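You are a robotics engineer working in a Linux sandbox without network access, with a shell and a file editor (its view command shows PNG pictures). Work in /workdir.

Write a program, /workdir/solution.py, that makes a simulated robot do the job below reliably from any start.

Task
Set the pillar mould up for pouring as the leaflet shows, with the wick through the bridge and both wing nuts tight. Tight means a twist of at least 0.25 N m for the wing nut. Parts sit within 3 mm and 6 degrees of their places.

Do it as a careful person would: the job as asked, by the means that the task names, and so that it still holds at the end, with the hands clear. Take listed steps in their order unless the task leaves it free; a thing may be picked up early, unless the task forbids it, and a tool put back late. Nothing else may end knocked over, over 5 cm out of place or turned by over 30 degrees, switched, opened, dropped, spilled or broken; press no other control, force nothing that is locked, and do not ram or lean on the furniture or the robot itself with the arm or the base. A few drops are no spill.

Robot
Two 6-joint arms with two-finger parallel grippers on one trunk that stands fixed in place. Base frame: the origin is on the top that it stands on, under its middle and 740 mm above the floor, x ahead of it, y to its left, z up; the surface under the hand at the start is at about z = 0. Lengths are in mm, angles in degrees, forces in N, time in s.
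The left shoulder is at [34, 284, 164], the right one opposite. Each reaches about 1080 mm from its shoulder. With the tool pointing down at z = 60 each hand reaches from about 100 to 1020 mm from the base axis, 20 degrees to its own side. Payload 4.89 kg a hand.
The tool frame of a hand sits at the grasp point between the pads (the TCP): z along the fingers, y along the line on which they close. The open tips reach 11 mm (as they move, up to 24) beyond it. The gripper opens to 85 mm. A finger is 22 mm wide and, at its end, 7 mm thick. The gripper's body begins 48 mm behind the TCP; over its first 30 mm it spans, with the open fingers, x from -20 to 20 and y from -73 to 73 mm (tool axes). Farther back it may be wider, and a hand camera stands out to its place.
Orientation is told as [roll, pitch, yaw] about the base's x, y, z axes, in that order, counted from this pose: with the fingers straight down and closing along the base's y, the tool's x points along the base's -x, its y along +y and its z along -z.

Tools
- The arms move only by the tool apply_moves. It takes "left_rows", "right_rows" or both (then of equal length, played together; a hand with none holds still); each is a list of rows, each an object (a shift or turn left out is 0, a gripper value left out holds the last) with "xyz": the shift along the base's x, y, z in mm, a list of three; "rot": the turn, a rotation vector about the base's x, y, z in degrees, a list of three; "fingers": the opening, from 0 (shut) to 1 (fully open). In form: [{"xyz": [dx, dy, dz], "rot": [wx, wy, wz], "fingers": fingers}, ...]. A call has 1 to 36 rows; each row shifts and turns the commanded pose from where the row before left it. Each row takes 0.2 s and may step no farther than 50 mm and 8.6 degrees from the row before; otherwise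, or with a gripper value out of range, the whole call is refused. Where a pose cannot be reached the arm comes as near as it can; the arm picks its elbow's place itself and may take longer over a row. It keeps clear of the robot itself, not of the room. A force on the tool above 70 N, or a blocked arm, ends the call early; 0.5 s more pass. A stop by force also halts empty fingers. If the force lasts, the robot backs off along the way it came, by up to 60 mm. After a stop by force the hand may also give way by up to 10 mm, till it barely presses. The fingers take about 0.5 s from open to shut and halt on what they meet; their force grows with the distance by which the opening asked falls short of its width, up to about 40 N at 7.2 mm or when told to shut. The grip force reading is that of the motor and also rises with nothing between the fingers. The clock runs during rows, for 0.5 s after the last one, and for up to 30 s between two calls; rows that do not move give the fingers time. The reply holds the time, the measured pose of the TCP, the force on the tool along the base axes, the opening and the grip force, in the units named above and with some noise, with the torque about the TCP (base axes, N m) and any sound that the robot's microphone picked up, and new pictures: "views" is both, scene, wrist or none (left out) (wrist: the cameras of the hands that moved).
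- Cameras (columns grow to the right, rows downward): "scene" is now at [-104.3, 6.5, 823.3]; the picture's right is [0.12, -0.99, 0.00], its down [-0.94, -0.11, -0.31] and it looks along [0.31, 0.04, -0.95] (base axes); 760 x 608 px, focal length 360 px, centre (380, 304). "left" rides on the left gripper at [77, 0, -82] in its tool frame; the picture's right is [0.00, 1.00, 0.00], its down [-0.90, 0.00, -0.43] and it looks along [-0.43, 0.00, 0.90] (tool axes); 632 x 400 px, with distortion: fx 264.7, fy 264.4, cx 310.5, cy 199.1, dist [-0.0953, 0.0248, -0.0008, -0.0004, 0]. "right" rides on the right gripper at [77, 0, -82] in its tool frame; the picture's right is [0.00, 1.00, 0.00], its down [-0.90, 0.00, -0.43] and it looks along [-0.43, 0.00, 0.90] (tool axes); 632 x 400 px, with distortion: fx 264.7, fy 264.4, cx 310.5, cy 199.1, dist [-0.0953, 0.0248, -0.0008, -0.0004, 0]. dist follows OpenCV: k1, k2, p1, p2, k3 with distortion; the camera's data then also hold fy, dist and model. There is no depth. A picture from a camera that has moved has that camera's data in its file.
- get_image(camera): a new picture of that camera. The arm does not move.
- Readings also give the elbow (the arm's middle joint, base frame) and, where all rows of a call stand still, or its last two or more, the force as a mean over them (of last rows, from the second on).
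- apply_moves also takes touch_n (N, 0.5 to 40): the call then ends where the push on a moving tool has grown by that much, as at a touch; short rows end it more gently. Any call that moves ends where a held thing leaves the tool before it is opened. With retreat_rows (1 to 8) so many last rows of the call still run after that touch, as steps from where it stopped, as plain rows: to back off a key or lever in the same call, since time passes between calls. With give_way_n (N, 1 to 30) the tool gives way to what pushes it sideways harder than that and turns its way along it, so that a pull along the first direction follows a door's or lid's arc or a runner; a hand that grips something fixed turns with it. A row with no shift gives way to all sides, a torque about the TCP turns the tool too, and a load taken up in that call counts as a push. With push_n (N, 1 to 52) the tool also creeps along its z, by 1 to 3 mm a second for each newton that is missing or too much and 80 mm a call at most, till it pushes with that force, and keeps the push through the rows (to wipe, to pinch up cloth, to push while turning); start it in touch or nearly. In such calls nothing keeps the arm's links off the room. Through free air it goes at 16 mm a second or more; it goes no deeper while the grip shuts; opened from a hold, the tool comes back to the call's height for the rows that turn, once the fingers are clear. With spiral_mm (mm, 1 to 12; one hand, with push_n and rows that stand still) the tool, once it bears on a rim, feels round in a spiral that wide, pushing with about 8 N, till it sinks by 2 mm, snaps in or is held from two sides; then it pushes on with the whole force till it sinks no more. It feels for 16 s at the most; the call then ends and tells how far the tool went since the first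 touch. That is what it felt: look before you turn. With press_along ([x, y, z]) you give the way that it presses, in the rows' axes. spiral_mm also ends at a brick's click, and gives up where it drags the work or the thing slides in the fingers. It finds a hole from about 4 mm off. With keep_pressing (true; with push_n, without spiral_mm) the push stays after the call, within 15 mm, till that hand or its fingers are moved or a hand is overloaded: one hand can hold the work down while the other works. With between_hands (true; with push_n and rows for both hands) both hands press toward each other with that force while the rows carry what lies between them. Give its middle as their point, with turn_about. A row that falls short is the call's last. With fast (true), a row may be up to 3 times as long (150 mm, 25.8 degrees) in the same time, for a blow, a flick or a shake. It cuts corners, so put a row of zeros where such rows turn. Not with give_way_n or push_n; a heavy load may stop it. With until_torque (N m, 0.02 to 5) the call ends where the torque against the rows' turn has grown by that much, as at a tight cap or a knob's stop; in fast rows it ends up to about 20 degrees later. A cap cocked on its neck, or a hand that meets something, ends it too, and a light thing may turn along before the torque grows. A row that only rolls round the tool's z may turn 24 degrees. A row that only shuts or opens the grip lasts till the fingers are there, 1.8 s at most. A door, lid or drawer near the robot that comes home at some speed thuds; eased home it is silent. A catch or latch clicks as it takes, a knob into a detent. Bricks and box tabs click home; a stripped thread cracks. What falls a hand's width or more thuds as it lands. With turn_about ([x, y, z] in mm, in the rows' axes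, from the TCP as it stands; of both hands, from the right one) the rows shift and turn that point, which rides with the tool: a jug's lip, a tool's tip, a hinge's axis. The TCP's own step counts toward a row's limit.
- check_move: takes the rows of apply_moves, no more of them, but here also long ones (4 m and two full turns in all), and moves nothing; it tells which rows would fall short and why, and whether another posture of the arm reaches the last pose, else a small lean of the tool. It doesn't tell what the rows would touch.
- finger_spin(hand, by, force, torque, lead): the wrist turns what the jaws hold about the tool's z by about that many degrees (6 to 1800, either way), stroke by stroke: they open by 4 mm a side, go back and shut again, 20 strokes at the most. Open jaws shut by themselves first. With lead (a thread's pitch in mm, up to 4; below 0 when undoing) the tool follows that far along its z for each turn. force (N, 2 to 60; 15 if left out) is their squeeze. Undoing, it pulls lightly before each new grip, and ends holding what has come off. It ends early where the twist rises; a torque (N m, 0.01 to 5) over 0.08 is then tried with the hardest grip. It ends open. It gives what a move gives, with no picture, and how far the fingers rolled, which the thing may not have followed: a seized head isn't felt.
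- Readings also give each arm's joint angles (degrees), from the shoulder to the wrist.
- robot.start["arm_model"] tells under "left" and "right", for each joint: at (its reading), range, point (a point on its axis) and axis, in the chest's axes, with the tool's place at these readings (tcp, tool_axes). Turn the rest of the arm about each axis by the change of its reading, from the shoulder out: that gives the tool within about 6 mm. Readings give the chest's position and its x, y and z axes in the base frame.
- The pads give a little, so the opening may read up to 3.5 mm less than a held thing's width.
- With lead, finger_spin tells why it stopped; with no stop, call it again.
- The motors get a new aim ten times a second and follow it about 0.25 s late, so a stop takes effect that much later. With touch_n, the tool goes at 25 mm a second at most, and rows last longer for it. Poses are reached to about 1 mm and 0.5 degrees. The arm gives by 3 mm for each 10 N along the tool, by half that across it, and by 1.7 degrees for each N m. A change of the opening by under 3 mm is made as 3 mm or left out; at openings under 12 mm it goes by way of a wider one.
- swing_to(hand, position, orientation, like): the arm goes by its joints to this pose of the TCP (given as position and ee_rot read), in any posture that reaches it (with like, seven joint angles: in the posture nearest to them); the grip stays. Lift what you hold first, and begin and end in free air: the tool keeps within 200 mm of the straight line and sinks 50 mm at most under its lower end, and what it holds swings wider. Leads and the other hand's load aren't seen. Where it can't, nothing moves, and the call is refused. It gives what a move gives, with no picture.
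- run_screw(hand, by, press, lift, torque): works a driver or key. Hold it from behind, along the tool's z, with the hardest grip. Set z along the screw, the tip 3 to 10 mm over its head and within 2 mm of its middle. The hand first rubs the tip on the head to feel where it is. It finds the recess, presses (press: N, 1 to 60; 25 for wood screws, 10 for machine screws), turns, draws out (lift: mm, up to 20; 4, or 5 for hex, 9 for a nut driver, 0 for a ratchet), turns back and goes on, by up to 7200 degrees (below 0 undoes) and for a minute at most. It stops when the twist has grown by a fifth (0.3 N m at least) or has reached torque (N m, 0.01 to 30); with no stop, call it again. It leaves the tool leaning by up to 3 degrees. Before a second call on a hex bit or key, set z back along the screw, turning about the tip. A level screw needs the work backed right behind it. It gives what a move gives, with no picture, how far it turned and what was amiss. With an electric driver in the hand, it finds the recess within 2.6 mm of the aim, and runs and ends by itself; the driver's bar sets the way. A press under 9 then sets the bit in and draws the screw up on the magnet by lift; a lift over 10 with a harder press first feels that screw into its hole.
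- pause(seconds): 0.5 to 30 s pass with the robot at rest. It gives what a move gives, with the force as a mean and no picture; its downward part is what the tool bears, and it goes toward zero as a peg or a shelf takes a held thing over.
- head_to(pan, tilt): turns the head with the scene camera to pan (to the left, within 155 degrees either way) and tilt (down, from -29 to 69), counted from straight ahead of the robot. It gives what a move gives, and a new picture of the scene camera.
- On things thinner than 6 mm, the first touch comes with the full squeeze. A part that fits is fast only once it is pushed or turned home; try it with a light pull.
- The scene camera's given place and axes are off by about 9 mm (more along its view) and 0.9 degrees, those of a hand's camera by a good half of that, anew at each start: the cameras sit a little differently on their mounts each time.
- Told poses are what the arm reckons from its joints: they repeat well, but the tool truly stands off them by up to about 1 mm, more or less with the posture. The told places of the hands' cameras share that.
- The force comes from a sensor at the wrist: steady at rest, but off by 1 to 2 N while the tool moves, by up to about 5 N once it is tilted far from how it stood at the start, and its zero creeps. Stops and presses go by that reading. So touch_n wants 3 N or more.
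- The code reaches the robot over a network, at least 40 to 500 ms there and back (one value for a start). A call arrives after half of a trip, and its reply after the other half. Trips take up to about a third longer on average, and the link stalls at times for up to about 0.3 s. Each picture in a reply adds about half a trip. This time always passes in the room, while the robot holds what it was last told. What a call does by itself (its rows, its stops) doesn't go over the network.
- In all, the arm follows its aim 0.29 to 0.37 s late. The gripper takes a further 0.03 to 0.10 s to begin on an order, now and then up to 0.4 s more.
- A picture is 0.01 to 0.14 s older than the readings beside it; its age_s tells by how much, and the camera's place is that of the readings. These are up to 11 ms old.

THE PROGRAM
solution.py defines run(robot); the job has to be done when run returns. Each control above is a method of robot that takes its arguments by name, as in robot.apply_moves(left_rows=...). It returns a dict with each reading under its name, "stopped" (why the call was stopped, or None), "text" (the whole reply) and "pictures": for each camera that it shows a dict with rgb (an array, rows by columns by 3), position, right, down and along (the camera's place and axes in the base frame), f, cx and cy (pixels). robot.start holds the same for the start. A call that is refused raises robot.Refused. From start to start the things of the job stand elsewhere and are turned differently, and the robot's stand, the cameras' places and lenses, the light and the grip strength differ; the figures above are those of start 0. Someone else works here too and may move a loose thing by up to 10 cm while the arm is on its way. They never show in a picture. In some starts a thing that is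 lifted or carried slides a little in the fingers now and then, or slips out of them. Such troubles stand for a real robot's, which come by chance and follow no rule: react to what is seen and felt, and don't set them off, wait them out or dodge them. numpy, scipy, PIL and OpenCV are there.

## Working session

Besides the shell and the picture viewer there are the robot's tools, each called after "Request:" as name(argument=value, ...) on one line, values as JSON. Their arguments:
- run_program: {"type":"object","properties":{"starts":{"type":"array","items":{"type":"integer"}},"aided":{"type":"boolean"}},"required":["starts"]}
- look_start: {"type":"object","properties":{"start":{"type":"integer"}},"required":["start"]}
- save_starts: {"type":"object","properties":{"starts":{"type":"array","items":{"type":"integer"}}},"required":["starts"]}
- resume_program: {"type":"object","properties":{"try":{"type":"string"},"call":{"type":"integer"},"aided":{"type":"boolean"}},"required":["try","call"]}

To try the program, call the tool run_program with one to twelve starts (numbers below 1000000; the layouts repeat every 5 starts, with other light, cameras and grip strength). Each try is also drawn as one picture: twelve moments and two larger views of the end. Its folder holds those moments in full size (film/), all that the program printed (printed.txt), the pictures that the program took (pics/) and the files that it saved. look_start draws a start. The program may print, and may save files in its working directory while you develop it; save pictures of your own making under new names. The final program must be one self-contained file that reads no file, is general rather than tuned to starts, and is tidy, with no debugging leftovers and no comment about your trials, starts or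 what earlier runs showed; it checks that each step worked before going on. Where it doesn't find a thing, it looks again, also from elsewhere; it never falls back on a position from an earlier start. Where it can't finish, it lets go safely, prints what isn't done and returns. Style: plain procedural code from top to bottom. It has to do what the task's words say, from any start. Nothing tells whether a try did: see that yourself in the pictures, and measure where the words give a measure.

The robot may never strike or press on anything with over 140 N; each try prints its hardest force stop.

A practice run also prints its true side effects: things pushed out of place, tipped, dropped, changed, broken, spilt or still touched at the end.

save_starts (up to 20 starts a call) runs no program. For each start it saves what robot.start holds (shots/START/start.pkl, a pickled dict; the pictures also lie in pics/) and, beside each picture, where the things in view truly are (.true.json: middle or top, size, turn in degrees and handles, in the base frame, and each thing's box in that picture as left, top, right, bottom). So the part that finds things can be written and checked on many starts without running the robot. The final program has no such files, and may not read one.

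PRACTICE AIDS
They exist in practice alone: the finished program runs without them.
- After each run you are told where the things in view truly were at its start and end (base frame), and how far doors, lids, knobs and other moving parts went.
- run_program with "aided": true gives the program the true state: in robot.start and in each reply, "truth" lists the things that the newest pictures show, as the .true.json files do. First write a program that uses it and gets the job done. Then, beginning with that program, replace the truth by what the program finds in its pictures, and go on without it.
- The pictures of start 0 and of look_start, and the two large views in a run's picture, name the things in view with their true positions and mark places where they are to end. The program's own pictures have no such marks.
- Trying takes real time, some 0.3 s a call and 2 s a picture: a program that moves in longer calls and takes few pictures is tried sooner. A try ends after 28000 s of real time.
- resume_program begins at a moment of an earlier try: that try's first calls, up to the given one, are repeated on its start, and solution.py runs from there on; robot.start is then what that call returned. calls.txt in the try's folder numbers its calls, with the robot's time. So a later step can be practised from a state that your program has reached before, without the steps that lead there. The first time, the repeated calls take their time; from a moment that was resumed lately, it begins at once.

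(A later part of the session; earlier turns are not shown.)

```bash
cd /workdir; sed -n 1,400p dev/p2.py
```

```text
# ---------------------------------------------------------------- moving

CAMERA_AT = np.array([-77.0, 0.0, 81.8])
STILL = {'xyz': [0, 0, 0]}
TRAVEL_Z = 280
READY = (280, 100, 400, 0)
WAY_TO_PARK = ((260, 286, 520, 0), (180, 249, 520, 0), (97, 244, 520, 0), (4, 249, 520, -45), (-74, 300, 520, -90))


def reading(name):
    return np.array(state['reply'][state['hand'] + '_' + name], float)


def hand_pose():
    turn = Rotation.from_euler('xyz', reading('ee_rot'), degrees=True).as_rotvec(degrees=True)
    return frame(reading('position') - state['bias'].get(state['hand'], 0), turn)


def own(x, y, z, yaw):
    """An upright hand pose, with y and yaw counted toward the working arm's own side."""
    side = SIDE[state['hand']]
    return spot(x, side * y, z, side * yaw)


def wrist_middle():
    return -57 * SIDE[state['hand']]


def wrist_turn(pose):
    """How far the wrist has to roll from the middle of its range for this pose."""
    return wrap(heading(pose) - wrist_middle())


def raised(pose, by):
    return spot(0, 0, by) @ pose


def at_height(pose, z):
    return raised(pose, z - pose[2, 3])


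def by_air(start, end):
    """The corners of a way from start to end that passes over everything."""
    if apart(start, end) < 15 and abs(wrist_turn(end) - wrist_turn(start)) < 10:
        return [end]
    return [at_height(start, max(start[2, 3], TRAVEL_Z)), at_height(end, max(end[2, 3], TRAVEL_Z)), end]


def rows_through(poses, step=45, swing=8):
    rows = []
    for start, end in zip([hand_pose(), *poses], poses):
        shift, roll = end[:3, 3] - start[:3, 3], wrist_turn(end) - wrist_turn(start)
        lean = rotvec(spot(0, 0, 0, -roll) @ end @ inv(start))
        n = 1 + int(max(np.linalg.norm(shift) / step, np.hypot(roll, np.linalg.norm(lean)) / swing))
        turns = [spot(0, 0, 0, roll * t) @ frame(turn=lean * t) for t in np.linspace(0, 1, n + 1)]
        rows += [{'xyz': (shift / n).tolist(), 'rot': rotvec(b @ inv(a)).tolist()} for a, b in zip(turns, turns[1:])]
        rows.append(STILL)
    return rows


def reachable(*poses):
    rows = [row for row in rows_through(poses, 1000, 90) if row is not STILL]
    return 'every row is in reach' in state['robot'].check_move(**{state['hand'] + '_rows': rows})['text']


def play(rows, views='none', **options):
    """Runs the rows, and tells whether they ran to their end."""
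    for i in range(0, len(rows), 36):
        state['reply'] = state['robot'].apply_moves(**{state['hand'] + '_rows': rows[i:i + 36]}, **options,
                                                    views=views if i + 36 >= len(rows) else 'none')
        if state['reply']['stopped']:
            return False
    return True


def go(*poses, opening=None, step=45, within=5, **options):
    rows = rows_through(poses, step)
    if opening is not None:
        rows[0] = dict(rows[0], fingers=opening / 85)
    if not play(rows + [STILL] * ('views' in options), **options):
        raise RuntimeError('the arm was stopped on its way: ' + state['reply']['stopped'])
    if np.linalg.norm((hand_pose() - poses[-1])[:3, 3]) > within:
        raise RuntimeError('the arm fell short')


def look(*poses, **options):
    """Goes through the poses, as near as the arm can, and takes a picture with the hand's camera."""
    go(*poses or [hand_pose()], views='wrist', within=60, **options)
    return make_view(state['reply']['pictures'][state['hand']], state['hand'], hand_pose(), reading('gripper_width'))


def settle(pose):
    for _ in range(4):
        miss = inv(pose) @ hand_pose()
        if np.linalg.norm(miss[:3, 3]) > 0.3 or np.linalg.norm(rotvec(miss)) > 0.25:
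            go(pose, step=10)


def grip(opening):
    play([{'fingers': opening / 85}, STILL, STILL])


def sink(z, push):
    """Goes gently down to the height z, or till it has met the push."""
    depth = round(hand_pose()[2, 3] - z)
    play([{'xyz': [0, 0, -1]}] * depth, touch_n=push)


def rise():
    start = hand_pose()
    go(at_height(start, max(start[2, 3], TRAVEL_Z)), step=25)


def change_hands():
    rise()
    go(own(*READY), *(own(*corner) for corner in WAY_TO_PARK), opening=85)
    state['hand'] = 'left' if state['hand'] == 'right' else 'right'
    go(*(own(*corner) for corner in WAY_TO_PARK[::-1]), own(*READY))


def come_down(pose):
    """Brings the open hand straight down to the pose. If it meets something well before, notes that under both fingertips."""
    if play(rows_through([raised(pose, 12)], 5), touch_n=8):
        sink(pose[2, 3], 4)
    if hand_pose()[2, 3] > pose[2, 3] + 8:
        opening = reading('gripper_width')
        for s in (1, -1):
            tip = carry(hand_pose(), brick((-8, 0, 8), (s * (opening / 2 + 2), s * (opening / 2 + 6)), [-tip_reach(opening)]))
            state['bumps'].append(np.vstack([tip, tip * (1, 1, 0)]))
        raise RuntimeError('the fingers met something on their way down')


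def clearance(pose, opening, lumps):
    """The least gap between the lumps and a hand that comes straight down to this pose."""
    points = carry(inv(pose), np.vstack(lumps))
    return min(np.c_[lump.min(axis=0) - points, (points - lump.max(axis=0))[:, :2]].max(axis=1).min()
               for lump in hand_lumps(opening))


# ---------------------------------------------------------------- carrying low over the table

PACE = 5
SAG = 10
# The foot of the robot's mast, its arm bases, and the room that is left to the leaflet.
KEEP_OUT = ([brick((-100, 55), (-35, 35), (0, 115))] + [carry(spot(60, y, 0), drum(80, 0, 70)) for y in (420, -420)]
            + [brick((315 + z // 2, 700), (-600, 600), (0, z)) for z in range(30, 300, 30)])
TABLE_EDGE = brick((-200, 10), (-600, 600), (0, 45))


def cells(points, corner):
    return np.int32(np.round((points[..., :2] - corner) / PACE))


def relief(lumps, ground, margin, corner, size):
    """A map by x and y of the heights that have to be cleared, with each lump widened by the margin."""
    heights = np.full(size, ground, np.float32)
    for lump in sorted(lumps, key=lambda lump: height([lump])):
        cv2.fillConvexPoly(heights, cv2.convexHull(cells(lump, corner)[:, ::-1].copy()), float(max(ground, height([lump]))))
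    return cv2.dilate(heights, cv2.getStructuringElement(cv2.MORPH_ELLIPSE, (2 * margin // PACE + 1,) * 2))


def cloud(lumps):
    """Points all through the lumps."""
    t = np.linspace(0, 1, 11)[:, None, None, None]
    return np.unique(np.vstack([(t * lump + (1 - t) * lump[:, None]).reshape(-1, 3) for lump in lumps]).round(), axis=0)


def least_heights(heights, body):
    """For each place of the map, how high the body has to be held to clear it."""
    at = -cells(body, 0)
    reach = abs(at).max()
    depths = np.full((2 * reach + 1,) * 2, -1e4)
    np.maximum.at(depths, tuple((at + reach).T), -body[:, 2])
    return ndimage.grey_dilation(heights, footprint=depths > -1e4, structure=depths, mode='nearest')


def cheapest_way(toll, start, goal):
    """The cells from start to goal through a grid by yaw, x and y with the least toll in all."""
    index = np.arange(toll.size).reshape(toll.shape)
    toll = np.pad(toll[1:-1, 1:-1, 1:-1], 1, constant_values=1e6).ravel()
    steps = np.array([(1, 0, 0), (0, 1, 0), (0, 0, 1), (0, 1, 1), (0, 1, -1)])
    a = np.tile(index.ravel(), len(steps))
    b = np.concatenate([np.roll(index, step, (0, 1, 2)).ravel() for step in steps])
    costs = np.repeat(np.linalg.norm(steps, axis=1), index.size) * (toll[a] + toll[b]) + 8 * abs(toll[a] - toll[b])
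    _, onward = dijkstra(csr_matrix((costs, (a, b))), False, index[tuple(goal)], return_predecessors=True)
    way = [index[tuple(start)]]
    while onward[way[-1]] >= 0:
        way.append(onward[way[-1]])
    return np.array(np.unravel_index(way, index.shape)).T


def low_way(kind, goal):
    """The corners of a way to over the goal on which the held part stays as low as the other things allow."""
    start = hand_pose()
    lean = inv(spot(*start[:3, 3], heading(start))) @ start
    body = carry(lean, cloud(hand_lumps(reading('gripper_width')) + bulk(kind, state['held'])))
    ends = np.array([start[:2, 3], goal[:2, 3]])
    corner = ends.min(axis=0) - 150
    lumps = [lump + (0, 0, SAG) for lump in standing_bulk()] + KEEP_OUT + [TABLE_EDGE]
    heights = relief(lumps, state['ground'], 12, corner, cells(ends.max(axis=0) + 150, corner))
    rolls = np.array([wrist_turn(start), wrist_turn(goal)])
    grid = np.arange(max(rolls.min() - 60, -170), min(rolls.max() + 60, 170), 8)
    needs = 8 + np.array([least_heights(heights, carry(spot(0, 0, 0, wrist_middle() + roll), body)) for roll in grid])
    turns = [1 + np.argmin(abs(grid[1:-1] - roll)) for roll in rolls]
    toll = 1 + np.maximum(needs - needs.min(), ndimage.gaussian_filter(needs - needs.min(), 1)) / 15
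    way = cheapest_way(toll, *np.c_[turns, cells(ends, corner)])
    poses = [start, *(spot(*corner + PACE * cell[1:], 0, wrist_middle() + grid[cell[0]]) @ lean for cell in way[3:-1:3]), goal]
    levels = [needs[tuple(way[3 * i:3 * i + 4].T)].max() for i in range(len(poses) - 1)]
    return [at_height(pose, z) for z, pair in zip(levels, zip(poses, poses[1:])) for pose in pair]


def bring(kind, goal):
    """Carries the held part, slowly and by touch, to over the goal."""
    way = low_way(kind, goal)
    if not reachable(*way[::1 + len(way) // 24], way[-1]):
        way = by_air(hand_pose(), way[-1])
    rows = [row for row in rows_through(way, 22) if np.linalg.norm([*row['xyz'], *row.get('rot', [])]) > 0.5]
    if not play(rows, touch_n=10):
        raise RuntimeError('the arm was stopped on its way: ' + state['reply']['stopped'])


# ---------------------------------------------------------------- finding the stand and the parts

BOARD_Z = 12
STAND_AREA = (40, -200), (340, 200)
OVERVIEWS = ((230, 0, 290, 0), (250, -50, 330, 20), (200, 50, 290, -25))
AROUND_STAND = ((20, 0, 200, 0), (20, 40, 190, 50), (10, -70, 200, 0), (30, -50, 240, -45), (0, -10, 190, -90))
OVER_STAND = (150, 20, 290, -90)
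SURVEYS = ((150, -230, 290, -90), (240, -270, 290, -70), (90, -200, 300, -110), (230, -40, 300, -15))


def look_from(pose):
    return look(*by_air(hand_pose(), pose), opening=85)


def mounted_bulk():
    return [lump for kind, seat in state['mounted'] for lump in bulk(kind, state['stand'] @ seat)]


def standing_bulk():
    return bulk('stand', state['stand']) + mounted_bulk() + state['loose'] + state['bumps']


def alike(kind, pose, before):
    """Of the poses in which a part looks the same, the one that is turned most like the pose before."""
    turn = wrap(heading(before) - heading(pose))
    return pose @ spot(0, 0, 0, turn - wrap(turn, {'shell': 360, 'stand': 180, 'bridge': 180, 'nut': 180}.get(kind, 1)))


def calibrate():
    """Finds the stand, and from several views of it how this hand's camera really sits."""
    hand = state['hand']
    for overview in OVERVIEWS:
        state['eye'][hand] = np.eye(4)
        view = look_from(own(*overview))
        state['white'][hand] = white_of(view)
        for guess in candidates('stand', [view], *STAND_AREA, 0, 1):
            state['stand'] = guess
            poses = [frame(guess[:3, 3]) @ own(*offset) for offset in AROUND_STAND]
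            views = [look(pose) for pose in poses if reachable(pose)]
            if len(views) < 4:
                continue
            for edges, reaches in ((PLATE, (14, 8, 4)), (None, (4, 3, 2, 1.5))):
                state['stand'], merit = fit('stand', state['stand'], views, level_spread('stand', 10),
                                            reaches=reaches, eye_spread=(5, 5, 8, 1, 1, 1), edges=edges)
            if merit > 0.65:
                return
    raise RuntimeError('the stand was not found')


def follow_stand(view, others=()):
    """Brings the stand's pose up to date from a view. Tells whether the stand is still about where it was."""
    before = state['stand']
    pose, merit = fit('stand', before, [view], level_spread('stand', 0.7), mounted_bulk() + list(others), reaches=(2, 1.5))
    shifted, better = fit('stand', before, [view], level_spread('stand', 3), mounted_bulk() + list(others), reaches=(7, 4, 2.5, 1.5))
    if better > merit + 0.12:
        pose, merit = shifted, better
    if merit < 0.45:
        for overview in OVERVIEWS:
            view = look(*by_air(hand_pose(), own(*overview)))
            for pose in find('stand', [view], *STAND_AREA)[:1]:
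                state['stand'] = alike('stand', pose, before)
                return False
        raise RuntimeError('the stand was not found')
    state['stand'] = pose
    return apart(pose, before) < 5


def survey(wanted, looks):
    """Looks over the side across from the working arm for a loose part. Gives the view and the part's pose.

    Notes the bulk of the other loose parts, and the height of those that it didn't see.
    """
    side = SIDE[state['hand']]
    low, high = (-40, min(90 * side, -430 * side)), (340, max(90 * side, -430 * side))
    left_to_do = Counter(kind for kind, _ in STEPS[len(state['mounted']):])
    for place in SURVEYS[:looks]:
        view = look_from(own(*place))
        lumps = bulk('stand', state['stand']) + mounted_bulk()
        loose = [(kind, part) for kind in left_to_do for part in find(kind, [view], low, high, lumps)]
        for kind, part in sorted(loose, key=lambda pair: apart(pair[1], state['stand'])):
            if kind == wanted:
                unseen = left_to_do - Counter(other for other, _ in loose)
                state['ground'] = BOARD_Z + max([8] + [height(SHAPES[other]['bulk']) for other in unseen])
                state['loose'] = [lump for other, at in loose if at is not part for lump in bulk(other, at)]
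                return view, part
    return None


def seek(kind, looks):
    """Finds a loose part with the hand that can reach it."""
    found = survey(kind, looks)
    if not found:
        change_hands()
        found = survey(kind, len(SURVEYS))
    if not found:
        raise RuntimeError('it was not found standing anywhere')
    return found


# ---------------------------------------------------------------- standing a dropped part up again

ANY = range(0, 360, 10)
# How a part is taken whichever way it lies. middle, yaws: the lines that the fingers may close on;
# skew: how far they may close across such a line; lean: how far the hand may lean to take it;
# rights: the tilt from which the part falls back onto its foot.
TAKES = {
    'seal': dict(middle=(0, 0, 8), yaws=ANY, skew=90, width=52, open=72, lean=65, rights=30),
    'wick': dict(middle=(0, 0, 30), yaws=ANY, skew=45, width=3, open=34, lean=65, rights=10),
    'shell': dict(middle=(13.7, 0, 45), yaws=(0, 180), skew=15, width=53, open=74, lean=65, rights=5),
    'band': dict(middle=(0, 0, 8), yaws=ANY, skew=90, width=57, open=76, lean=65, rights=30),
    'collar': dict(middle=(0, 0, 11), yaws=ANY, skew=90, width=57, open=76, lean=65, rights=30),
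    'bridge': dict(middle=(0, 0, 4), yaws=(0, 180), skew=15, width=18, open=40, lean=65, rights=30),
    'nut': dict(middle=(0, 0, 15), yaws=(90, -90), skew=90, width=36, open=54, lean=15, rights=33),
}
WRIST = [brick((-108, 54), (-28, 28), (77, 122)), drum(38, 80, 150), drum(46, 150, 235)]
HOUSING = np.vstack([arc(62 * np.cos(a), -62 * np.sin(a), RIM, n=12)[:, :3] for a in (0, 0.5, 1, 1.4)])
MOST_LEAN = 65
MAP_CORNER, MAP_SIZE = np.array([-300, -700]), (200, 280)


def find_dropped(kind):
    """Looks at what has changed since the part was sought, and gives the poses of the parts of its kind that lie there."""
    if state['before'][0]['hand'] != state['hand']:
        change_hands()
    patches = [pair for earlier in state['before'] for pair in changes(kind, look_from(earlier['pose']), earlier)]
    others, tried = bulk('stand', state['stand']) + mounted_bulk(), []
    for _, patch in sorted(patches, key=lambda pair: -pair[0]):
        place, floors = place_of(patch, 20), [0, BOARD_Z]
        if len(tried) > 2 or any(np.linalg.norm(place - other) < 35 for other in tried):
            continue
        tried.append(place)
        if np.linalg.norm(place - state['stand'][:2, 3]) < 90:
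            floors += sorted({25, height(mounted_bulk() + others[-1:])})
        poses = [spot(np.clip(place[0], 70, 320), place[1], 0) @ own(*offset) for offset in AROUND_STAND]
        poses = [pose for pose in poses if reachable(*by_air(hand_pose(), pose))][:4]
        if len(poses) > 1:
            views = [look_from(poses[0])] + [look(pose) for pose in poses[1:]]
            radius = search_radius(kind) + 10
            upright = find(kind, views, place - radius, place + radius, others)
            pose, merit = (upright[0], 1) if upright else find_any_way_up(kind, views, patch, floors, others)
            if merit > 0.25:
                yield pose


def arm_points(pose, hand):
    """Points all through the hand at this pose, and under the housings of the wrist's three joints."""
    side, wrist = SIDE[state['hand']], carry(pose, np.array([0, 0, 242]))
    x, y = wrist[:2] - state['robot'].start['arm_model'][state['hand']]['point'][0][:2]
    bearing = np.arctan2(y, x) + side * np.arcsin(min(134 / np.hypot(x, y), 1))
    across = np.array([-np.sin(bearing), np.cos(bearing), 0])
    ahead = np.cross(across, pose[:3, 2])
    knee = wrist - 100 * ahead / np.linalg.norm(ahead)
    middles = (wrist, (wrist + knee) / 2, knee, knee + 64 * side * across, knee + 127 * side * across)
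    return np.vstack([carry(pose, hand), *(HOUSING + middle for middle in middles)])


def shortfall(heights, points):
    """How far the points have to be raised to clear the map."""
    x, y = np.clip(cells(points, MAP_CORNER), 0, np.subtract(MAP_SIZE, 1)).T
    return max(0, np.max(heights[x, y] - points[:, 2]))


def leaning(place, yaw, lean):
    return spot(*place, yaw) @ frame(turn=(0, lean, 0))


def ways_to_take(kind, pose, tilt_left, hand):
    """The clear ways to take a part as it lies so that it can be turned till this tilt is left, the easiest first.

    Each is a hand pose, the part's pose in that hand, and the lean that the hand is to end with.
    """
    take, floor, ways = TAKES[kind], depth(bulk(kind, pose)), []
    floor = floor if floor > BOARD_Z + 6 else BOARD_Z * (floor > BOARD_Z / 2)
    heights = relief(standing_bulk() + KEEP_OUT, floor, 0, MAP_CORNER, MAP_SIZE)
    lines = [pose @ spot(*take['middle'], yaw) for yaw in take['yaws']]
    flattest = min(abs(line[2, 1]) for line in lines)
    skews = range(-take['skew'], take['skew'] + 1, 15) if tilt_left == 180 else [0]
```

```bash
cd /workdir; sed -n 400,800p dev/p2.py
```

```text
    skews = range(-take['skew'], take['skew'] + 1, 15) if tilt_left == 180 else [0]
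    for line, skew, lean in product(lines, skews, range(-take['lean'], take['lean'] + 1, 10)):
        if abs(line[2, 1]) < flattest + 0.05:
            yaw, _, pitch = Rotation.from_matrix(line[:3, :3]).as_euler('ZXY', degrees=True)
            lean_after = lean - pitch + np.clip(pitch, -tilt_left, tilt_left)
            grasp = leaning(line[:3, 3], yaw + skew, lean) @ spot(0, 0, tip_reach(take['width']) - 8)
            if abs(lean_after) <= MOST_LEAN and abs(wrist_turn(grasp)) < 165:
                lift = shortfall(heights, arm_points(grasp, hand) - (0, 0, 1))
                held = inv(raised(grasp, lift)) @ leaning(line[:3, 3], yaw, pitch) @ inv(line) @ pose
                if lift < np.clip((height(bulk(kind, pose)) - floor) / 2, 5, 13.5):
                    ways.append((max(abs(lean), abs(lean_after)) + 3 * lift + abs(skew), raised(grasp, lift), held, lean_after))
    return [way[1:] for way in sorted(ways, key=lambda way: way[0])]


def plan_turn(kind, pose):
    """Two hand poses: one to take the part as it lies, and one to set it down in a free place, as upright as can be.

    Where it can't be stood up at once, it is laid so that the next turn can do that.
    """
    take = TAKES[kind]
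    hand = cloud(finger_lumps(take['open']) + finger_lumps(take['width']) + WRIST)
    places = [*state['vacant'], *carry(state['stand'], brick((-30, 0, 30), (-92, 92), [0]))]
    places = sorted(places, key=lambda place: (-place[2], apart(spot(*place), pose)))
    maps = [relief(standing_bulk() + KEEP_OUT, place[2], 10, MAP_CORNER, MAP_SIZE) for place in places]
    for tilt_left in (0, take['rights'], 90, 180):
        for grasp, held, lean in ways_to_take(kind, pose, tilt_left, hand)[:24]:
            if not reachable(*by_air(hand_pose(), grasp)):
                continue
            for (place, heights), swing in product(zip(places, maps), sorted(range(-150, 181, 30), key=abs)):
                down = leaning((0, 0, 0), heading(grasp) + swing, lean)
                middle = carry(down @ held, SHAPES['fallen ' + kind]['middle'])
                down[:3, 3] = np.subtract(place, (*middle[:2], depth(bulk(kind, down @ held))))
                if shortfall(heights, np.vstack([arm_points(down, hand), *bulk(kind, down @ held)])) > 7:
                    continue
                onward, tilt_after = [down], tilt(down @ held)
                if tilt_after > max(take['rights'] + 5, tilt(pose) - 40):
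                    ways = ways_to_take(kind, down @ held, 90 if tilt_after > 125 else take['rights'], hand)
                    onward = [way[0] for way in ways]
                if (onward and abs(wrist_turn(down)) < 165
                        and reachable(*by_air(hand_pose(), grasp), *over(grasp, down), *over(down, onward[0]))):
                    return grasp, down
    raise RuntimeError('there is no clear way to stand it up')


def over(start, end):
    return at_height(start, TRAVEL_Z), at_height(end, TRAVEL_Z), raised(end, 20)


def turn_up(kind, pose):
    """Takes a part that lies, with a leaning hand, and sets it down with the hand leaning the other way."""
    opening = TAKES[kind]['open']
    grasp, down = plan_turn(kind, pose)
    advance = (tip_reach(TAKES[kind]['width']) - tip_reach(opening)) * grasp[2, 2]
    go(*by_air(hand_pose(), raised(grasp, 130)), opening=opening)
    come_down(raised(grasp, -advance - 2))
    go(raised(hand_pose(), advance + 0.3), step=1)
    grip(0)
    if reading('gripper_width') > 1.2:
        state['taken'] = kind, hand_pose(), opening, 0
        up, across, above = over(hand_pose(), down)
        go(raised(hand_pose(), 20), step=5)
        go(up, across, raised(above, 100), step=25)
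        go(above, step=5, touch_n=8)
        sink(down[2, 3] - 15, 4)
        state['taken'] = None
    grip(opening)
    go(raised(hand_pose(), 40), step=5)


def stand_up(kind, in_any_case):
    """Stands each dropped part of this kind up in a free place, unless it can be taken as it is."""
    for turn in range(6):
        for pose in find_dropped(kind):
            stands = tilt(pose) < 8 and pose[2, 3] < max(SHAPES[kind]['floors']) + 5 and apart(pose, state['stand']) > 75
            if not stands or in_any_case and not turn:
                print(f'{kind}: it lies tilted by {tilt(pose):.0f} degrees; setting it right')
                turn_up(kind, pose)
                break
        else:
            return


# ---------------------------------------------------------------- the job

STEPS = [('seal', spot(0, 0, 14)), ('wick', spot(0, 0, 31)), ('shell', spot(0, 0, 17, 90)), ('shell', spot(0, 0, 17, -90)),
         ('band', spot(0, 0, 61)), ('collar', spot(0, 0, 99)), ('bridge', spot(0, 0, 121)),
         ('nut', spot(POST_X, 0, 136)), ('nut', spot(-POST_X, 0, 136))]
ROUND = range(0, 360, 15)
# grasp: the TCP in the part's frame, at one of the yaws; open, shut, free: the openings to come in, hold and let go;
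# slide: how far the part tends to shift, tilt and twist between the pads; entry: the height of its foot where it can
# first touch; pushes: the forces that it may be lowered with.
HOLDS = {
    'seal': dict(grasp=(0, 0, 33), yaws=ROUND, open=58, shut=38, free=54, slide=(1, 3, 0), entry=24.5, pushes=(4, 4)),
    'wick': dict(grasp=(0, 0, 107), yaws=ROUND, open=30, shut=0, free=20, slide=(0.3, 1, 0), entry=35, pushes=(4,)),
    'shell': dict(grasp=(22, 0, 104), yaws=(90, -90), open=24, shut=0, free=9.5, slide=(0.5, 0, 1), entry=35, pushes=(4, 4)),
    'band': dict(grasp=(0, 0, 25), yaws=ROUND, open=74, shut=52, free=74, slide=(1, 3, 0), entry=107, pushes=(4, 8)),
    'collar': dict(grasp=(0, 0, 23), yaws=ROUND, open=74, shut=52, free=74, slide=(1, 3, 0), entry=107, pushes=(4, 8)),
    'bridge': dict(grasp=(0, 0, 25.5), yaws=(0, 180), open=40, shut=0, free=40, slide=(1, 3, 0), entry=142, pushes=(4, 8, 12)),
    'nut': dict(grasp=(0, 0, 26), yaws=(0, 180), open=36, shut=0, free=46, slide=(1, 3, 10), entry=142, pushes=(4, 8, 12)),
}
NUT_DOWN_Z = 129
LOWEST_OVER_WICK = 92.5


def stroke_start():
    return wrist_middle() + 120


def seats_for(kind, seat, held):
    """The ways that the held part may sit on its seat with the hand clear of the posts, the easiest for the wrist first."""
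    if kind in ('shell', 'bridge'):
        yaws = (0, 180) if kind == 'bridge' else (0,)
    else:
        hand_yaws = {'seal': (42, 138, -42, -138), 'wick': (42, 138, -42, -138), 'band': (0, 180), 'collar': (0, 180),
                     'nut': [stroke_start() - heading(state['stand'])]}[kind]
        yaws = [yaw - heading(inv(held)) for yaw in hand_yaws]
    return sorted((seat @ spot(0, 0, 0, yaw) for yaw in yaws), key=lambda s: abs(wrist_turn(state['stand'] @ s @ inv(held))))


def plan(kind, part, seat):
    """Chooses a grasp that is clear of the other things and in reach, both at the part and at its seat."""
    hold, lumps, options = HOLDS[kind], standing_bulk(), []
    for yaw in hold['yaws']:
        for lean in (0, 5, -5, 10, -10):
            grasp = spot(*hold['grasp'], yaw) @ frame(turn=(0, lean, 0))
            gap = clearance(part @ grasp, hold['open'], lumps)
            awkward = abs(wrap(heading(part @ grasp) + 90 * SIDE[state['hand']]))
            if gap > -3:
                options.append((awkward + 12 * abs(lean) + 10 * max(0, 15 - gap), grasp))
    for _, grasp in sorted(options, key=lambda pair: pair[0])[:30]:
        for way in seats_for(kind, seat, inv(grasp))[:2]:
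            if reachable(*by_air(hand_pose(), part @ grasp), *by_air(part @ grasp, state['stand'] @ way @ grasp)):
                return grasp, way
    raise RuntimeError('there is no clear way to take it')


def refit(kind, part, view, limit):
    pose, merit = fit(kind, part, [view], level_spread(kind, 2))
    if merit < 0.75 * SHAPES[kind]['enough'] or apart(pose, part) > limit:
        raise RuntimeError('it is not where it was seen')
    return pose


def holding(kind):
    return HOLDS[kind]['shut'] + 1.2 < reading('gripper_width') < HOLDS[kind]['open'] - 8


def pick(kind, seat, looks):
    """Takes a loose part up. Gives the way that it is to sit on its seat."""
    hold = HOLDS[kind]
    first, part = seek(kind, looks)
    state['before'] = state['before'] or [first, look_from(own(*OVER_STAND))]
    grasp, way = plan(kind, part, seat)
    above = at_height(part @ grasp, max(175, (part @ grasp)[2, 3] + 90))
    asides = [above @ spot(x, y, 0) for x, y in ((25, 40), (25, -40), (-20, 40), (-20, -40))]
    aside = next((pose for pose in asides if reachable(*by_air(hand_pose(), pose))), above)
    far = look(*by_air(hand_pose(), aside), opening=hold['open'])
    guesses = [alike(kind, guess, part) for z in SHAPES[kind]['floors']
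               for guess in candidates(kind, [first, far], part[:2, 3] - 15, part[:2, 3] + 15, z, 1)]
    if not guesses:
        raise RuntimeError('it is not where it was seen')
    near = look(above, raised(guesses[0] @ grasp, 35))
    part, _ = max((fit(kind, guess, [first, far, near], level_spread(kind, 4)) for guess in guesses), key=lambda pair: pair[1])
    part = refit(kind, part, near, 4)
    go(raised(part @ grasp, 35))
    come_down(part @ grasp)
    part = refit(kind, part, look(), 3)
    settle(part @ grasp)
    state['taken'], state['held'] = (kind, hand_pose(), hold['open'], hold['shut']), inv(grasp)
    grip(hold['shut'])
    view = look()
    if not holding(kind):
        raise RuntimeError('the fingers closed on nothing')
    held = inv(view['pose']) @ part
    held[1, 3] = inv(grasp)[1, 3]
    part = view['pose'] @ held
    if len(SHAPES[kind]['yaws']) > 1:
        part, _ = fit(kind, part, [view], (0.5, 0.3, 0, 0, 0, 3), pivot=view['pose'], reaches=(3, 2, 1.5))
    state['held'], state['outline'] = inv(view['pose']) @ part, outline(kind, part, view)
    state['gripped'] = state['held'].copy()
    state['vacant'].append((*part[:2, 3], BOARD_Z * (part[2, 3] > BOARD_Z / 2)))
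    return way


def follow_held(kind, view):
    """Brings the held part's pose in the hand up to date from a view: it may have slid.

    A change so small that it may be an error of either view counts half.
    """
    if not holding(kind):
        raise RuntimeError('it slipped out of the fingers')
    shift, lean, twist = HOLDS[kind]['slide']
    state['held'][2, 3] = min(state['held'][2, 3], state['gripped'][2, 3])
    pivot, fits = view['pose'] @ spot(*state['held'][:2, 3], -18), [(0.25, state['held'])]
    for drop, turn in ((0, 0), (2.5, 0), (5, 0), (0, 2.3 * lean), (0, -2.3 * lean)):
        guess = pivot @ frame((0, 0, -drop), (0, turn, 0)) @ inv(pivot) @ view['pose'] @ state['held']
        pose, merit = fit(kind, guess, [view], (shift, 0.3, 1, 0, lean, twist), pivot=pivot, edges=state['outline'])
        x, _, z = (inv(view['pose']) @ pose - state['held'])[:3, 3]
        fits.append((merit - 0.04 * abs(x) - max(0.04 * z, -0.01 * z) - 0.005 * abs(turn), inv(view['pose']) @ pose))
    state['held'] = max(fits, key=lambda pair: pair[0])[1]
    change = inv(state['gripped']) @ state['held']
    if np.linalg.norm(change[:3, 3]) < 2 and np.linalg.norm(rotvec(change)) < 2:
        state['held'] = state['gripped'] @ frame(change[:3, 3] / 2, rotvec(change) / 2)
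    if tilt(state['held']) > 13:
        raise RuntimeError('it has turned in the fingers')


def hand_for(seat):
    return state['stand'] @ seat @ inv(state['held'])


def above_seat(seat):
    return hand_pose()[2, 3] - hand_for(seat)[2, 3]


def lower_onto(kind, seat, slack):
    """From just over its seat, lowers the held part by touch. Tells whether it went home, to within the slack."""
    if kind == 'shell':
        sink(hand_for(seat)[2, 3] + 13, 4)
        if above_seat(seat) > 15:
            return False
        go(at_height(hand_for(seat @ spot(-0.3, 0, 0)), hand_pose()[2, 3]), step=1)
    lowest = max(hand_for(seat)[2, 3] - 4, LOWEST_OVER_WICK if kind == 'band' else 0)
    for push in HOLDS[kind]['pushes']:
        sink(lowest, push)
        if above_seat(seat) < 2.5 or hand_pose()[2, 3] < lowest + 1:
            return True
    follow_held(kind, look())
    return above_seat(seat) < slack and tilt(hand_pose() @ state['held']) < 2 * slack


def aim(kind, view):
    """Tells whether the held part and the stand are known well enough from this view to go on."""
    follow_held(kind, view)
    return follow_stand(view, bulk(kind, view['pose'] @ state['held']))


def put(kind, seat):
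    """Sets the held part on its seat and opens the fingers.

    A shell comes in from its own side. A seal that has caught on the rim is tried again a little toward its low side.
    """
    beside, entry = (at_height(seat @ spot(gap * (kind == 'shell'), 0, 0), HOLDS[kind]['entry'] + 7) for gap in (25, 3))
    arrived = False
    for slack in (2.5, 3, 3.5, 4, 4, 4):
        if not arrived:
            bring(kind, hand_for(beside))
            arrived = aim(kind, look())
        if arrived:
            state['left at'] = hand_for(seat), state['taken']
            go(at_height(hand_for(entry), max(hand_pose()[2, 3], hand_for(entry)[2, 3])), step=5)
            arrived = aim(kind, look(hand_for(entry), step=5, touch_n=8))
        if arrived:
            settle(hand_for(entry))
            if lower_onto(kind, seat, slack):
                grip(HOLDS[kind]['free'])
                state['taken'], state['half turns'] = None, 0
                return
            if kind == 'seal':
                low_side = (inv(state['stand']) @ hand_pose() @ state['held'])[:2, 2]
                entry = spot(*(5 * low_side), 0) @ entry
            go(raised(hand_pose(), 8), step=4)
    raise RuntimeError('it would not go onto its seat')


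def seated(kind, seat):
    """Draws the hand back and looks, if need be from several sides, whether the part sits on its seat."""
    go(raised(hand_pose(), 15), step=5)
    seats = [seat]
    if kind == 'nut':
        seats = [at_height(seat, z) @ spot(0, 0, 0, yaw) for z in (NUT_DOWN_Z, seat[2, 3]) for yaw in range(0, 180, 15)]
    middle = (state['stand'] @ seat)[:2, 3]
    yaws = [heading(hand_pose()), *(wrist_middle() + turn for turn in (-50, 50))]
    for yaw in yaws:
        view = look(*by_air(hand_pose(), spot(*middle, 200, yaw)), step=25)
        follow_stand(view, bulk(kind, state['stand'] @ seat))
        lumps = mounted_bulk() + [carry(state['stand'], post) for post in POSTS]
        places = [state['stand'] @ way for way in seats]
        fits = [fit(kind, place, [view], level_spread(kind, 1.5, 1.5), lumps) for place in places]
        for place, (pose, merit) in zip(places, fits):
            if merit > 0.8 * SHAPES[kind]['enough'] and np.linalg.norm((pose - place)[:3, 3]) < 3:
                return True
    return False


def roll(angle, stride, shift=(0, 0, 0)):
    n = 1 + int(abs(angle) / stride)
    return [{'xyz': [float(d) / n for d in shift], 'rot': [0, 0, angle / n]}] * n


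def tighten(seat):
    """Runs a nut on its stud down by half turns and tightens it."""
    post, drift, free = (state['stand'] @ seat)[:2, 3], np.zeros(2), HOLDS['nut']['free']
    for stroke in range(16):
        z = max(seat[2, 3] + HOLDS['nut']['grasp'][2] - 0.625 * state['half turns'], 157)
        if stroke:
            play([{'fingers': free / 85}] + roll(120 - wrist_turn(hand_pose()), 23))
        elif apart(hand_pose(), state['stand'] @ seat) > 8 or hand_pose()[2, 3] > z + 10:
            go(*by_air(hand_pose(), spot(*post, z + 30, stroke_start())), opening=free)
            sink(z, 6)
        go(spot(*post, z, stroke_start()))
        idle = reading('torque')[2]
        press = {'xyz': [0, 0, -1 if stroke == 0 else 0]}
        if not play([{'fingers': 0}, press] + roll(-180, 15.1, (*drift, -0.625 * (z > 157))), until_torque=0.2):
            break
        state['half turns'] += 1
        drift = np.clip(drift + 0.08 * reading('wrist_force')[:2], -3, 3)
    else:
        grip(free)
        raise RuntimeError('the nut does not bind')
    pressed = False
    while wrist_turn(hand_pose()) > -165:
        play(roll(-4, 2.1))
        twist = reading('torque')[2] - idle
        if twist > 0.2 and not pressed:
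            pressed = play([{'xyz': [0, 0, -1]}] * 4)
        if twist > 0.62:
            break
    play(roll(6, 3.1) + [{'xyz': [0, 0, 4 * pressed]}])
    grip(free)
    if twist <= 0.62 or state['half turns'] < 7:
        raise RuntimeError('the nut did not come tight')
    print(f'nut: tightened to {twist:.2f} N m')


def let_go():
    """Puts whatever the hand holds back where it was taken from, and draws the hand up."""
    if state['taken']:
        kind, pose, opening, shut = state['taken']
        if reading('gripper_width') > shut + 1.2:
            bring(kind, pose)
            sink(pose[2, 3] - 4, 4)
            grip(opening)
            state['left at'] = None
    state['taken'] = None
    rise()


def take_back(kind):
    """Takes off a part that was left askew on its seat."""
    (pose, taken), state['left at'] = state['left at'], None
    go(*by_air(hand_pose(), raised(pose, 45)), opening=HOLDS[kind]['free'])
    sink(pose[2, 3] + 2, 4)
    grip(HOLDS[kind]['shut'])
    state['taken'] = taken
    go(raised(hand_pose(), 20), step=5)
    let_go()


def mount(kind, seat):
    """Does one step of the leaflet. After a trouble it looks at how things stand and goes on from there."""
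    state.update({'half turns': 0, 'before': [], 'bumps': [], 'left at': None})
    for attempt in range(7):
        try:
            if attempt:
                let_go()
            if not (attempt and seated(kind, seat)):
                if state['left at']:
                    take_back(kind)
                if state['before']:
                    stand_up(kind, attempt > 2 or state['bumps'])
                put(kind, pick(kind, seat, len(SURVEYS) if attempt else 2))
            if kind == 'nut':
                tighten(seat)
            if not seated(kind, seat):
                raise RuntimeError('it does not sit on its seat')
            state['mounted'].append((kind, seat))
            return
        except (RuntimeError, state['robot'].Refused) as trouble:
            print(f'{kind}: {trouble}')
    raise RuntimeError(f'the {kind} could not be mounted')


def get_ready():
    """Brings the hands away from the wall, and lets each find the stand. Ends with the left arm parked."""
    for hand in ('left', 'right'):
        state['hand'] = hand
        state['bias'][hand] = carry(hand_pose(), CAMERA_AT) - state['robot'].start['pictures'][hand]['position']
        play([{'xyz': [-5, 0, 8]}] * 4, touch_n=10)
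        go(at_height(spot(-40, 0, 0) @ hand_pose(), 400))
    go(*(own(*corner) for corner in WAY_TO_PARK))
    state['hand'] = 'left'
    go(own(*READY))
    calibrate()
    change_hands()
    calibrate()


def run(robot):
    state.update(robot=robot, reply=robot.start, bias={}, eye={}, white={}, mounted=[], loose=[], bumps=[], vacant=[], taken=None)
    try:
        get_ready()
        for kind, seat in STEPS:
            mount(kind, seat)
        print('The mould is set up and both wing nuts are tight.')
    except (RuntimeError, robot.Refused) as trouble:
        print(f'Stopped: {trouble}. Not done:', ', '.join(kind for kind, _ in STEPS[len(state['mounted']):]))
    with suppress(RuntimeError, robot.Refused):
        let_go()
        go(own(*READY), opening=85)
```

```bash
cd /workdir; cat dev/tail.py; cat dev/x4.py; cat dev/x5.py; cat dev/lg.sh; cat dev/ed.py; cat dev/res.py; ls runs | tail -20
```

```text
# ======== development hooks
import pickle as _pk, sys as _sys
np.set_printoptions(precision=1, suppress=True, linewidth=200)
_FULL = {'stand': 'mould stand', 'seal': 'pink mould seal', 'wick': 'long wick', 'shell': 'mould shell', 'band': 'orange clamp', 'collar': 'blue pouring', 'bridge': 'wick bridge', 'nut': 'wing nut'}
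_D = {'n': 0, 'truth': None, 'log': open('log.txt', 'w'), 'kind': 'stand'}
def _log(*a): print(*a, file=_D['log'], flush=True)
def _true(kind, near):
    out = []
    for t in _D['truth'] or []:
        if _FULL[kind] in t['name']:
            a = t['yaw']; p = np.array(t['centre'][:2] + [t['foot_top_z'][0]])
            if kind == 'shell': a += 90; p = p - 13.65 * np.array([np.cos(np.radians(a)), np.sin(np.radians(a)), 0])
            out.append((spot(*p, a), t['tilt']))
    return min(out, key=lambda o: np.linalg.norm((o[0] - near)[:3, 3])) if out else None
_look, _fit, _play, _mount, _held, _plan = look, fit, play, mount, follow_held, plan
def look(*a, **k):
    v = _look(*a, **k); r = state['reply']; tag = _sys._getframe(1).f_code.co_name.strip('<>'); _D['truth'] = r.get('truth')
    name = '%03d_%s_%s' % (_D['n'], _D['kind'], tag); _D['n'] += 1
    _pk.dump({'pic': r['pictures'][state['hand']], 'pose': v['pose'], 'truth': r.get('truth'), 'w': float(v['opening']), 'h': state['hand'],
              'state': {k: state.get(k) for k in ('eye', 'white', 'stand', 'mounted', 'bias', 'held', 'outline', 'loose', 'ground', 'vacant')}}, open(name + '.pkl', 'wb'))
    _log('LOOK', name, 't', r['t'], v['pose'][:3, 3], 'yaw %.0f' % heading(v['pose']), 'w', v['opening'])
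    return v
def fit(kind, guess, *a, **k):
    M, q = _fit(kind, guess, *a, **k); who = _sys._getframe(1).f_code.co_name
    if not kind.startswith('fallen') and (not {'find', 'seated'} & {who, _sys._getframe(2).f_code.co_name} or q > 0.35):
        t = _true(kind, M); d = inv(guess) @ M
        _log('   fit', who, kind, 'q %.2f' % q, M[:3, 3], 'moved', d[:3, 3], rotvec(d), '' if t is None else 'err %s yaw %.0f tilt %s' % ((M - t[0])[:3, 3], wrap(heading(M) - heading(t[0]), 180), t[1]))
    return M, q
def play(rows, **k):
    ok = _play(rows, **k); r = state['reply']; who = _sys._getframe(1).f_code.co_name
    if who != 'go' or not ok or r.get('sound'): _log('  ', who, len(rows), 'ok' if ok else r['stopped'][:70], hand_pose()[:3, 3], 'yaw %.0f' % heading(hand_pose()), 'F', reading('wrist_force'), 'Tz %.2f' % reading('torque')[2], 'w', reading('gripper_width'), r.get('sound') or '')
    return ok
def follow_held(kind, view):
    try: _held(kind, view)
    finally:
        X = state['held']; t = _true(kind, view['pose'] @ X)
        _log('   HELD', kind, X[:3, 3], rotvec(X @ spot(0, 0, 0, -heading(X))), '' if t is None else 'true %s yaw %.0f tilt %s' % ((inv(view['pose']) @ t[0])[:3, 3], wrap(heading(t[0]) - heading(view['pose'])), t[1]))
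def plan(kind, part, *a):
    g, w = _plan(kind, part, *a); _log('   PLAN', kind, 'yaw %.0f' % heading(part @ g), 'lean', rotvec(spot(0, 0, 0, -heading(g)) @ g), 'gap %.0f' % clearance(part @ g, HOLDS[kind]['open'], standing_bulk()))
    return g, w
def mount(kind, seat):
    _D['kind'] = kind; _log('=====', kind)
    _mount(kind, seat)
_print, _low, _reach = print, low_way, reachable
def print(*a, **k):
    _print(*a, **k)
    if 'file' not in k and 'tightened' not in str(a[0]): _print('TROUBLE (', *a, file=_D['log'], flush=True)
def low_way(kind, goal):
    w = _low(kind, goal); foot = [round((p @ state['held'])[2, 3]) for p in w[::2]]
    _log('   WAY', kind, 'ground', state['ground'], foot); return w
def reachable(*p):
    ok = _reach(*p)
    if not ok and _sys._getframe(1).f_code.co_name == 'bring': _log('   WAY unreachable')
    return ok
_any, _turn, _chg = find_any_way_up, plan_turn, changes
def _truths(kind): return [(t['centre'], t['tilt']) for t in _D['truth'] or [] if _FULL[kind] in t['name']]
def changes(kind, view, earlier):
    r = _chg(kind, view, earlier); _log('   CHANGES', [(round(s), place_of(x, 20).round().tolist()) for s, x in r], _truths(kind)); return r
def find_any_way_up(kind, views, patch, floors, others):
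    M, q = _any(kind, views, patch, floors, others); m = carry(M, SHAPES['fallen ' + kind]['middle'])
    _log('   ANY', kind, 'at', place_of(patch, 20), 'q %.2f' % q, m, 'tilt %.0f' % tilt(M), 'xz %.2f' % M[2, 0], _truths(kind))
    _pk.dump({'kind': kind, 'n': _D['n'], 'views': len(views), 'patch': patch, 'floors': floors, 'others': others, 'pose': M, 'q': q}, open('any_%03d.pkl' % _D['n'], 'wb'))
    return M, q
def plan_turn(kind, pose):
    a, b = _turn(kind, pose)
    _log('   TURN', *[(p[:3, 3].round().tolist(), round(heading(p)), round(rotvec(spot(0, 0, 0, -heading(p)) @ p)[1])) for p in (a, b)]); return a, b

# ======== injected drops
_bring = bring
_R = {'rng': None, 'done': set()}
DROP_KINDS = ('seal', 'wick', 'shell', 'band', 'collar', 'bridge', 'nut')
def bring(kind, goal):
    key = len(state['mounted'])
    if _sys._getframe(1).f_code.co_name != 'put' or key in _R['done'] or kind not in DROP_KINDS: return _bring(kind, goal)
    _R['done'].add(key)
    rng = _R['rng'] = _R['rng'] or np.random.default_rng(int(abs(state['robot'].start['left_position'][0] * 10)) + SEED)
    way = low_way(kind, goal); n = rng.integers(1, int(len(way) * REACH))
    rows = [row for row in rows_through(way[:n], 22) if np.linalg.norm([*row['xyz'], *row.get('rot', [])]) > 0.5]
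    play(rows)
    H = hand_pose(); lean = rng.choice([-1, 1]) * {'seal': 50, 'wick': 35, 'shell': 20, 'band': 55, 'collar': 55, 'bridge': 0, 'nut': 55}[kind]
    up = {'wick': 10, 'shell': 0}.get(kind, rng.uniform(40, 110))
    go(raised(H, up + 1)); 
    if clearance(hand_pose(), 60, standing_bulk()) > 60: go(hand_pose() @ frame(turn=(0, lean, 0)))
    play([{'fingers': min(1, (reading('gripper_width') + 14) / 85)}, STILL, STILL, STILL]); go(raised(hand_pose(), 100)); play([{'fingers': 0}])
    _log('INJECT', kind, H[:3, 3], 'up %.0f' % up, 'lean', lean)
    raise RuntimeError('injected drop')
SEED, REACH = 0, 0.75
class _Enough(Exception): pass
_turn_up, _pick, _run = turn_up, pick, run
_R['turns'] = Counter(); _R['picks'] = Counter()
def turn_up(kind, pose):
    _R['turns'][len(state['mounted'])] += 1
    if _R['turns'][len(state['mounted'])] > 4: raise _Enough('turns')
    _turn_up(kind, pose)
def pick(kind, *a):
    _R['picks'][len(state['mounted'])] += 1
    if _R['picks'][len(state['mounted'])] > 3: raise _Enough('picks')
    return _pick(kind, *a)
def tighten(seat):
    if len(state['mounted']) == 8: raise _Enough('all done')
def run(robot):
    try: _run(robot)
    except _Enough as e: print('ENOUGH', e)

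# ======== repeated drops of one kind, skipping the steps before it
_R = {'reach': Counter(), 'turns': 0}
_reach2, _turn_up = reachable, turn_up
class _Enough(Exception): pass
def reachable(*p):
    ok = _reach2(*p); _R['reach'][_sys._getframe(1).f_code.co_name, len(p), ok] += 1; return ok
def turn_up(kind, pose):
    _R['reach'].clear(); _R['turns'] += 1
    if _R['turns'] > 6: raise _Enough('turns')
    try: _turn_up(kind, pose)
    finally: _log('   REACH', dict(_R['reach']))
def run(robot):
    state.update(robot=robot, reply=robot.start, bias={}, eye={}, white={}, mounted=[], loose=[], bumps=[], vacant=[], taken=None)
    rng = np.random.default_rng(int(abs(robot.start['left_position'][0] * 10)) + SEED)
    get_ready()
    for kind, seat in STEPS[:STEP]: mount(kind, seat)
    kind, seat = STEPS[STEP]; _D['kind'] = kind; _log('===== DROPS')
    state['half turns'], state['before'], state['left at'] = 0, [], None
    n = -1
    for _ in range(DROPS + 6):
        try:
            if state['before']: stand_up(kind, state['bumps'])
            w = pick(kind, seat, 4); n += 1; _R['turns'] = 0
            print('PICKED', n); state['bumps'] = []
            if n == DROPS: break
            goal = hand_for(at_height(w, HOLDS[kind]['entry'] + 7))
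            way = low_way(kind, goal); m = rng.integers(2, int(len(way) * REACH))
            play([row for row in rows_through(way[:m], 22) if np.linalg.norm([*row['xyz'], *row.get('rot', [])]) > 0.5])
            H = hand_pose(); lean = rng.choice([-1, 1]) * LEAN
            go(raised(H, UP + 1))
            T = hand_pose() @ frame(turn=(0, lean, 0)); hs = relief(standing_bulk() + KEEP_OUT, 12, 10, MAP_CORNER, MAP_SIZE)
            for T in [spot(*T[:3, 3], heading(T) + a) @ frame(turn=(0, lean, 0)) for a in (0, 180, 45, -45, 90, -90)]:
                if abs(wrist_turn(T)) < 160 and shortfall(hs, arm_points(T, cloud(finger_lumps(60) + WRIST))) == 0 and reachable(at_height(hand_pose(), 280), at_height(T, 280), T):
                    go(at_height(hand_pose(), 280), at_height(T, 280), T, within=20); break
            play([{'fingers': min(1, (reading('gripper_width') + 14) / 85)}, STILL, STILL, STILL]); go(raised(hand_pose(), 100))
            _log('INJECT', kind, H[:3, 3], 'lean', lean); state['taken'] = None
        except (RuntimeError, robot.Refused) as e:
            print('error', e); let_go()
        except _Enough as e:
            print('ENOUGH', e); break
    let_go()
# usage: lg.sh run-dir [from-pattern]
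sed -n "/${2:-===== DROPS}/,\$p" $1/log.txt | grep -E "${3:-INJECT|TROUBLE|ANY|TURN|REACH|sink|grip|stopped|PLAN}" | sed 's/stopped in row \([0-9]*\) ([a-z]* hand): the force on the tool changed[^[]*/touch\1 /; s/the commanded pose.*//; s/ Tz [-0-9.]*//' | cut -c1-170
class F:
    def __init__(s,p): s.p=p; s.s=open(p).read()
    def sub(s,a,b):
        assert s.s.count(a)==1,(s.s.count(a),a); s.s=s.s.replace(a,b)
    def block(s,a,b,new):
        i=s.s.index(a); j=s.s.index(b,i); s.s=s.s[:i]+new+s.s[j:]
    def save(s): open(s.p,'w').write(s.s)


def restore(robot, f):
    import glob
    d = _pk.load(open(glob.glob(f)[0], 'rb'))
    state.update(d['state']); state.update(robot=robot, reply=robot.start, hand=d['h'], taken=None)
    return d
def tr(kind):
    return [(t['centre'], t['tilt'], t['yaw']) for t in state['reply'].get('truth') or [] if _FULL[kind] in t['name']]
037_start22
037_start3
038_start20
038_start21
038_start22
038_start23
039_start20
039_start21
039_start22
039_start23
040_start20
040_start21
040_start22
040_start23
040_start24
041_start15
041_start16
041_start17
041_start18
041_start19
```

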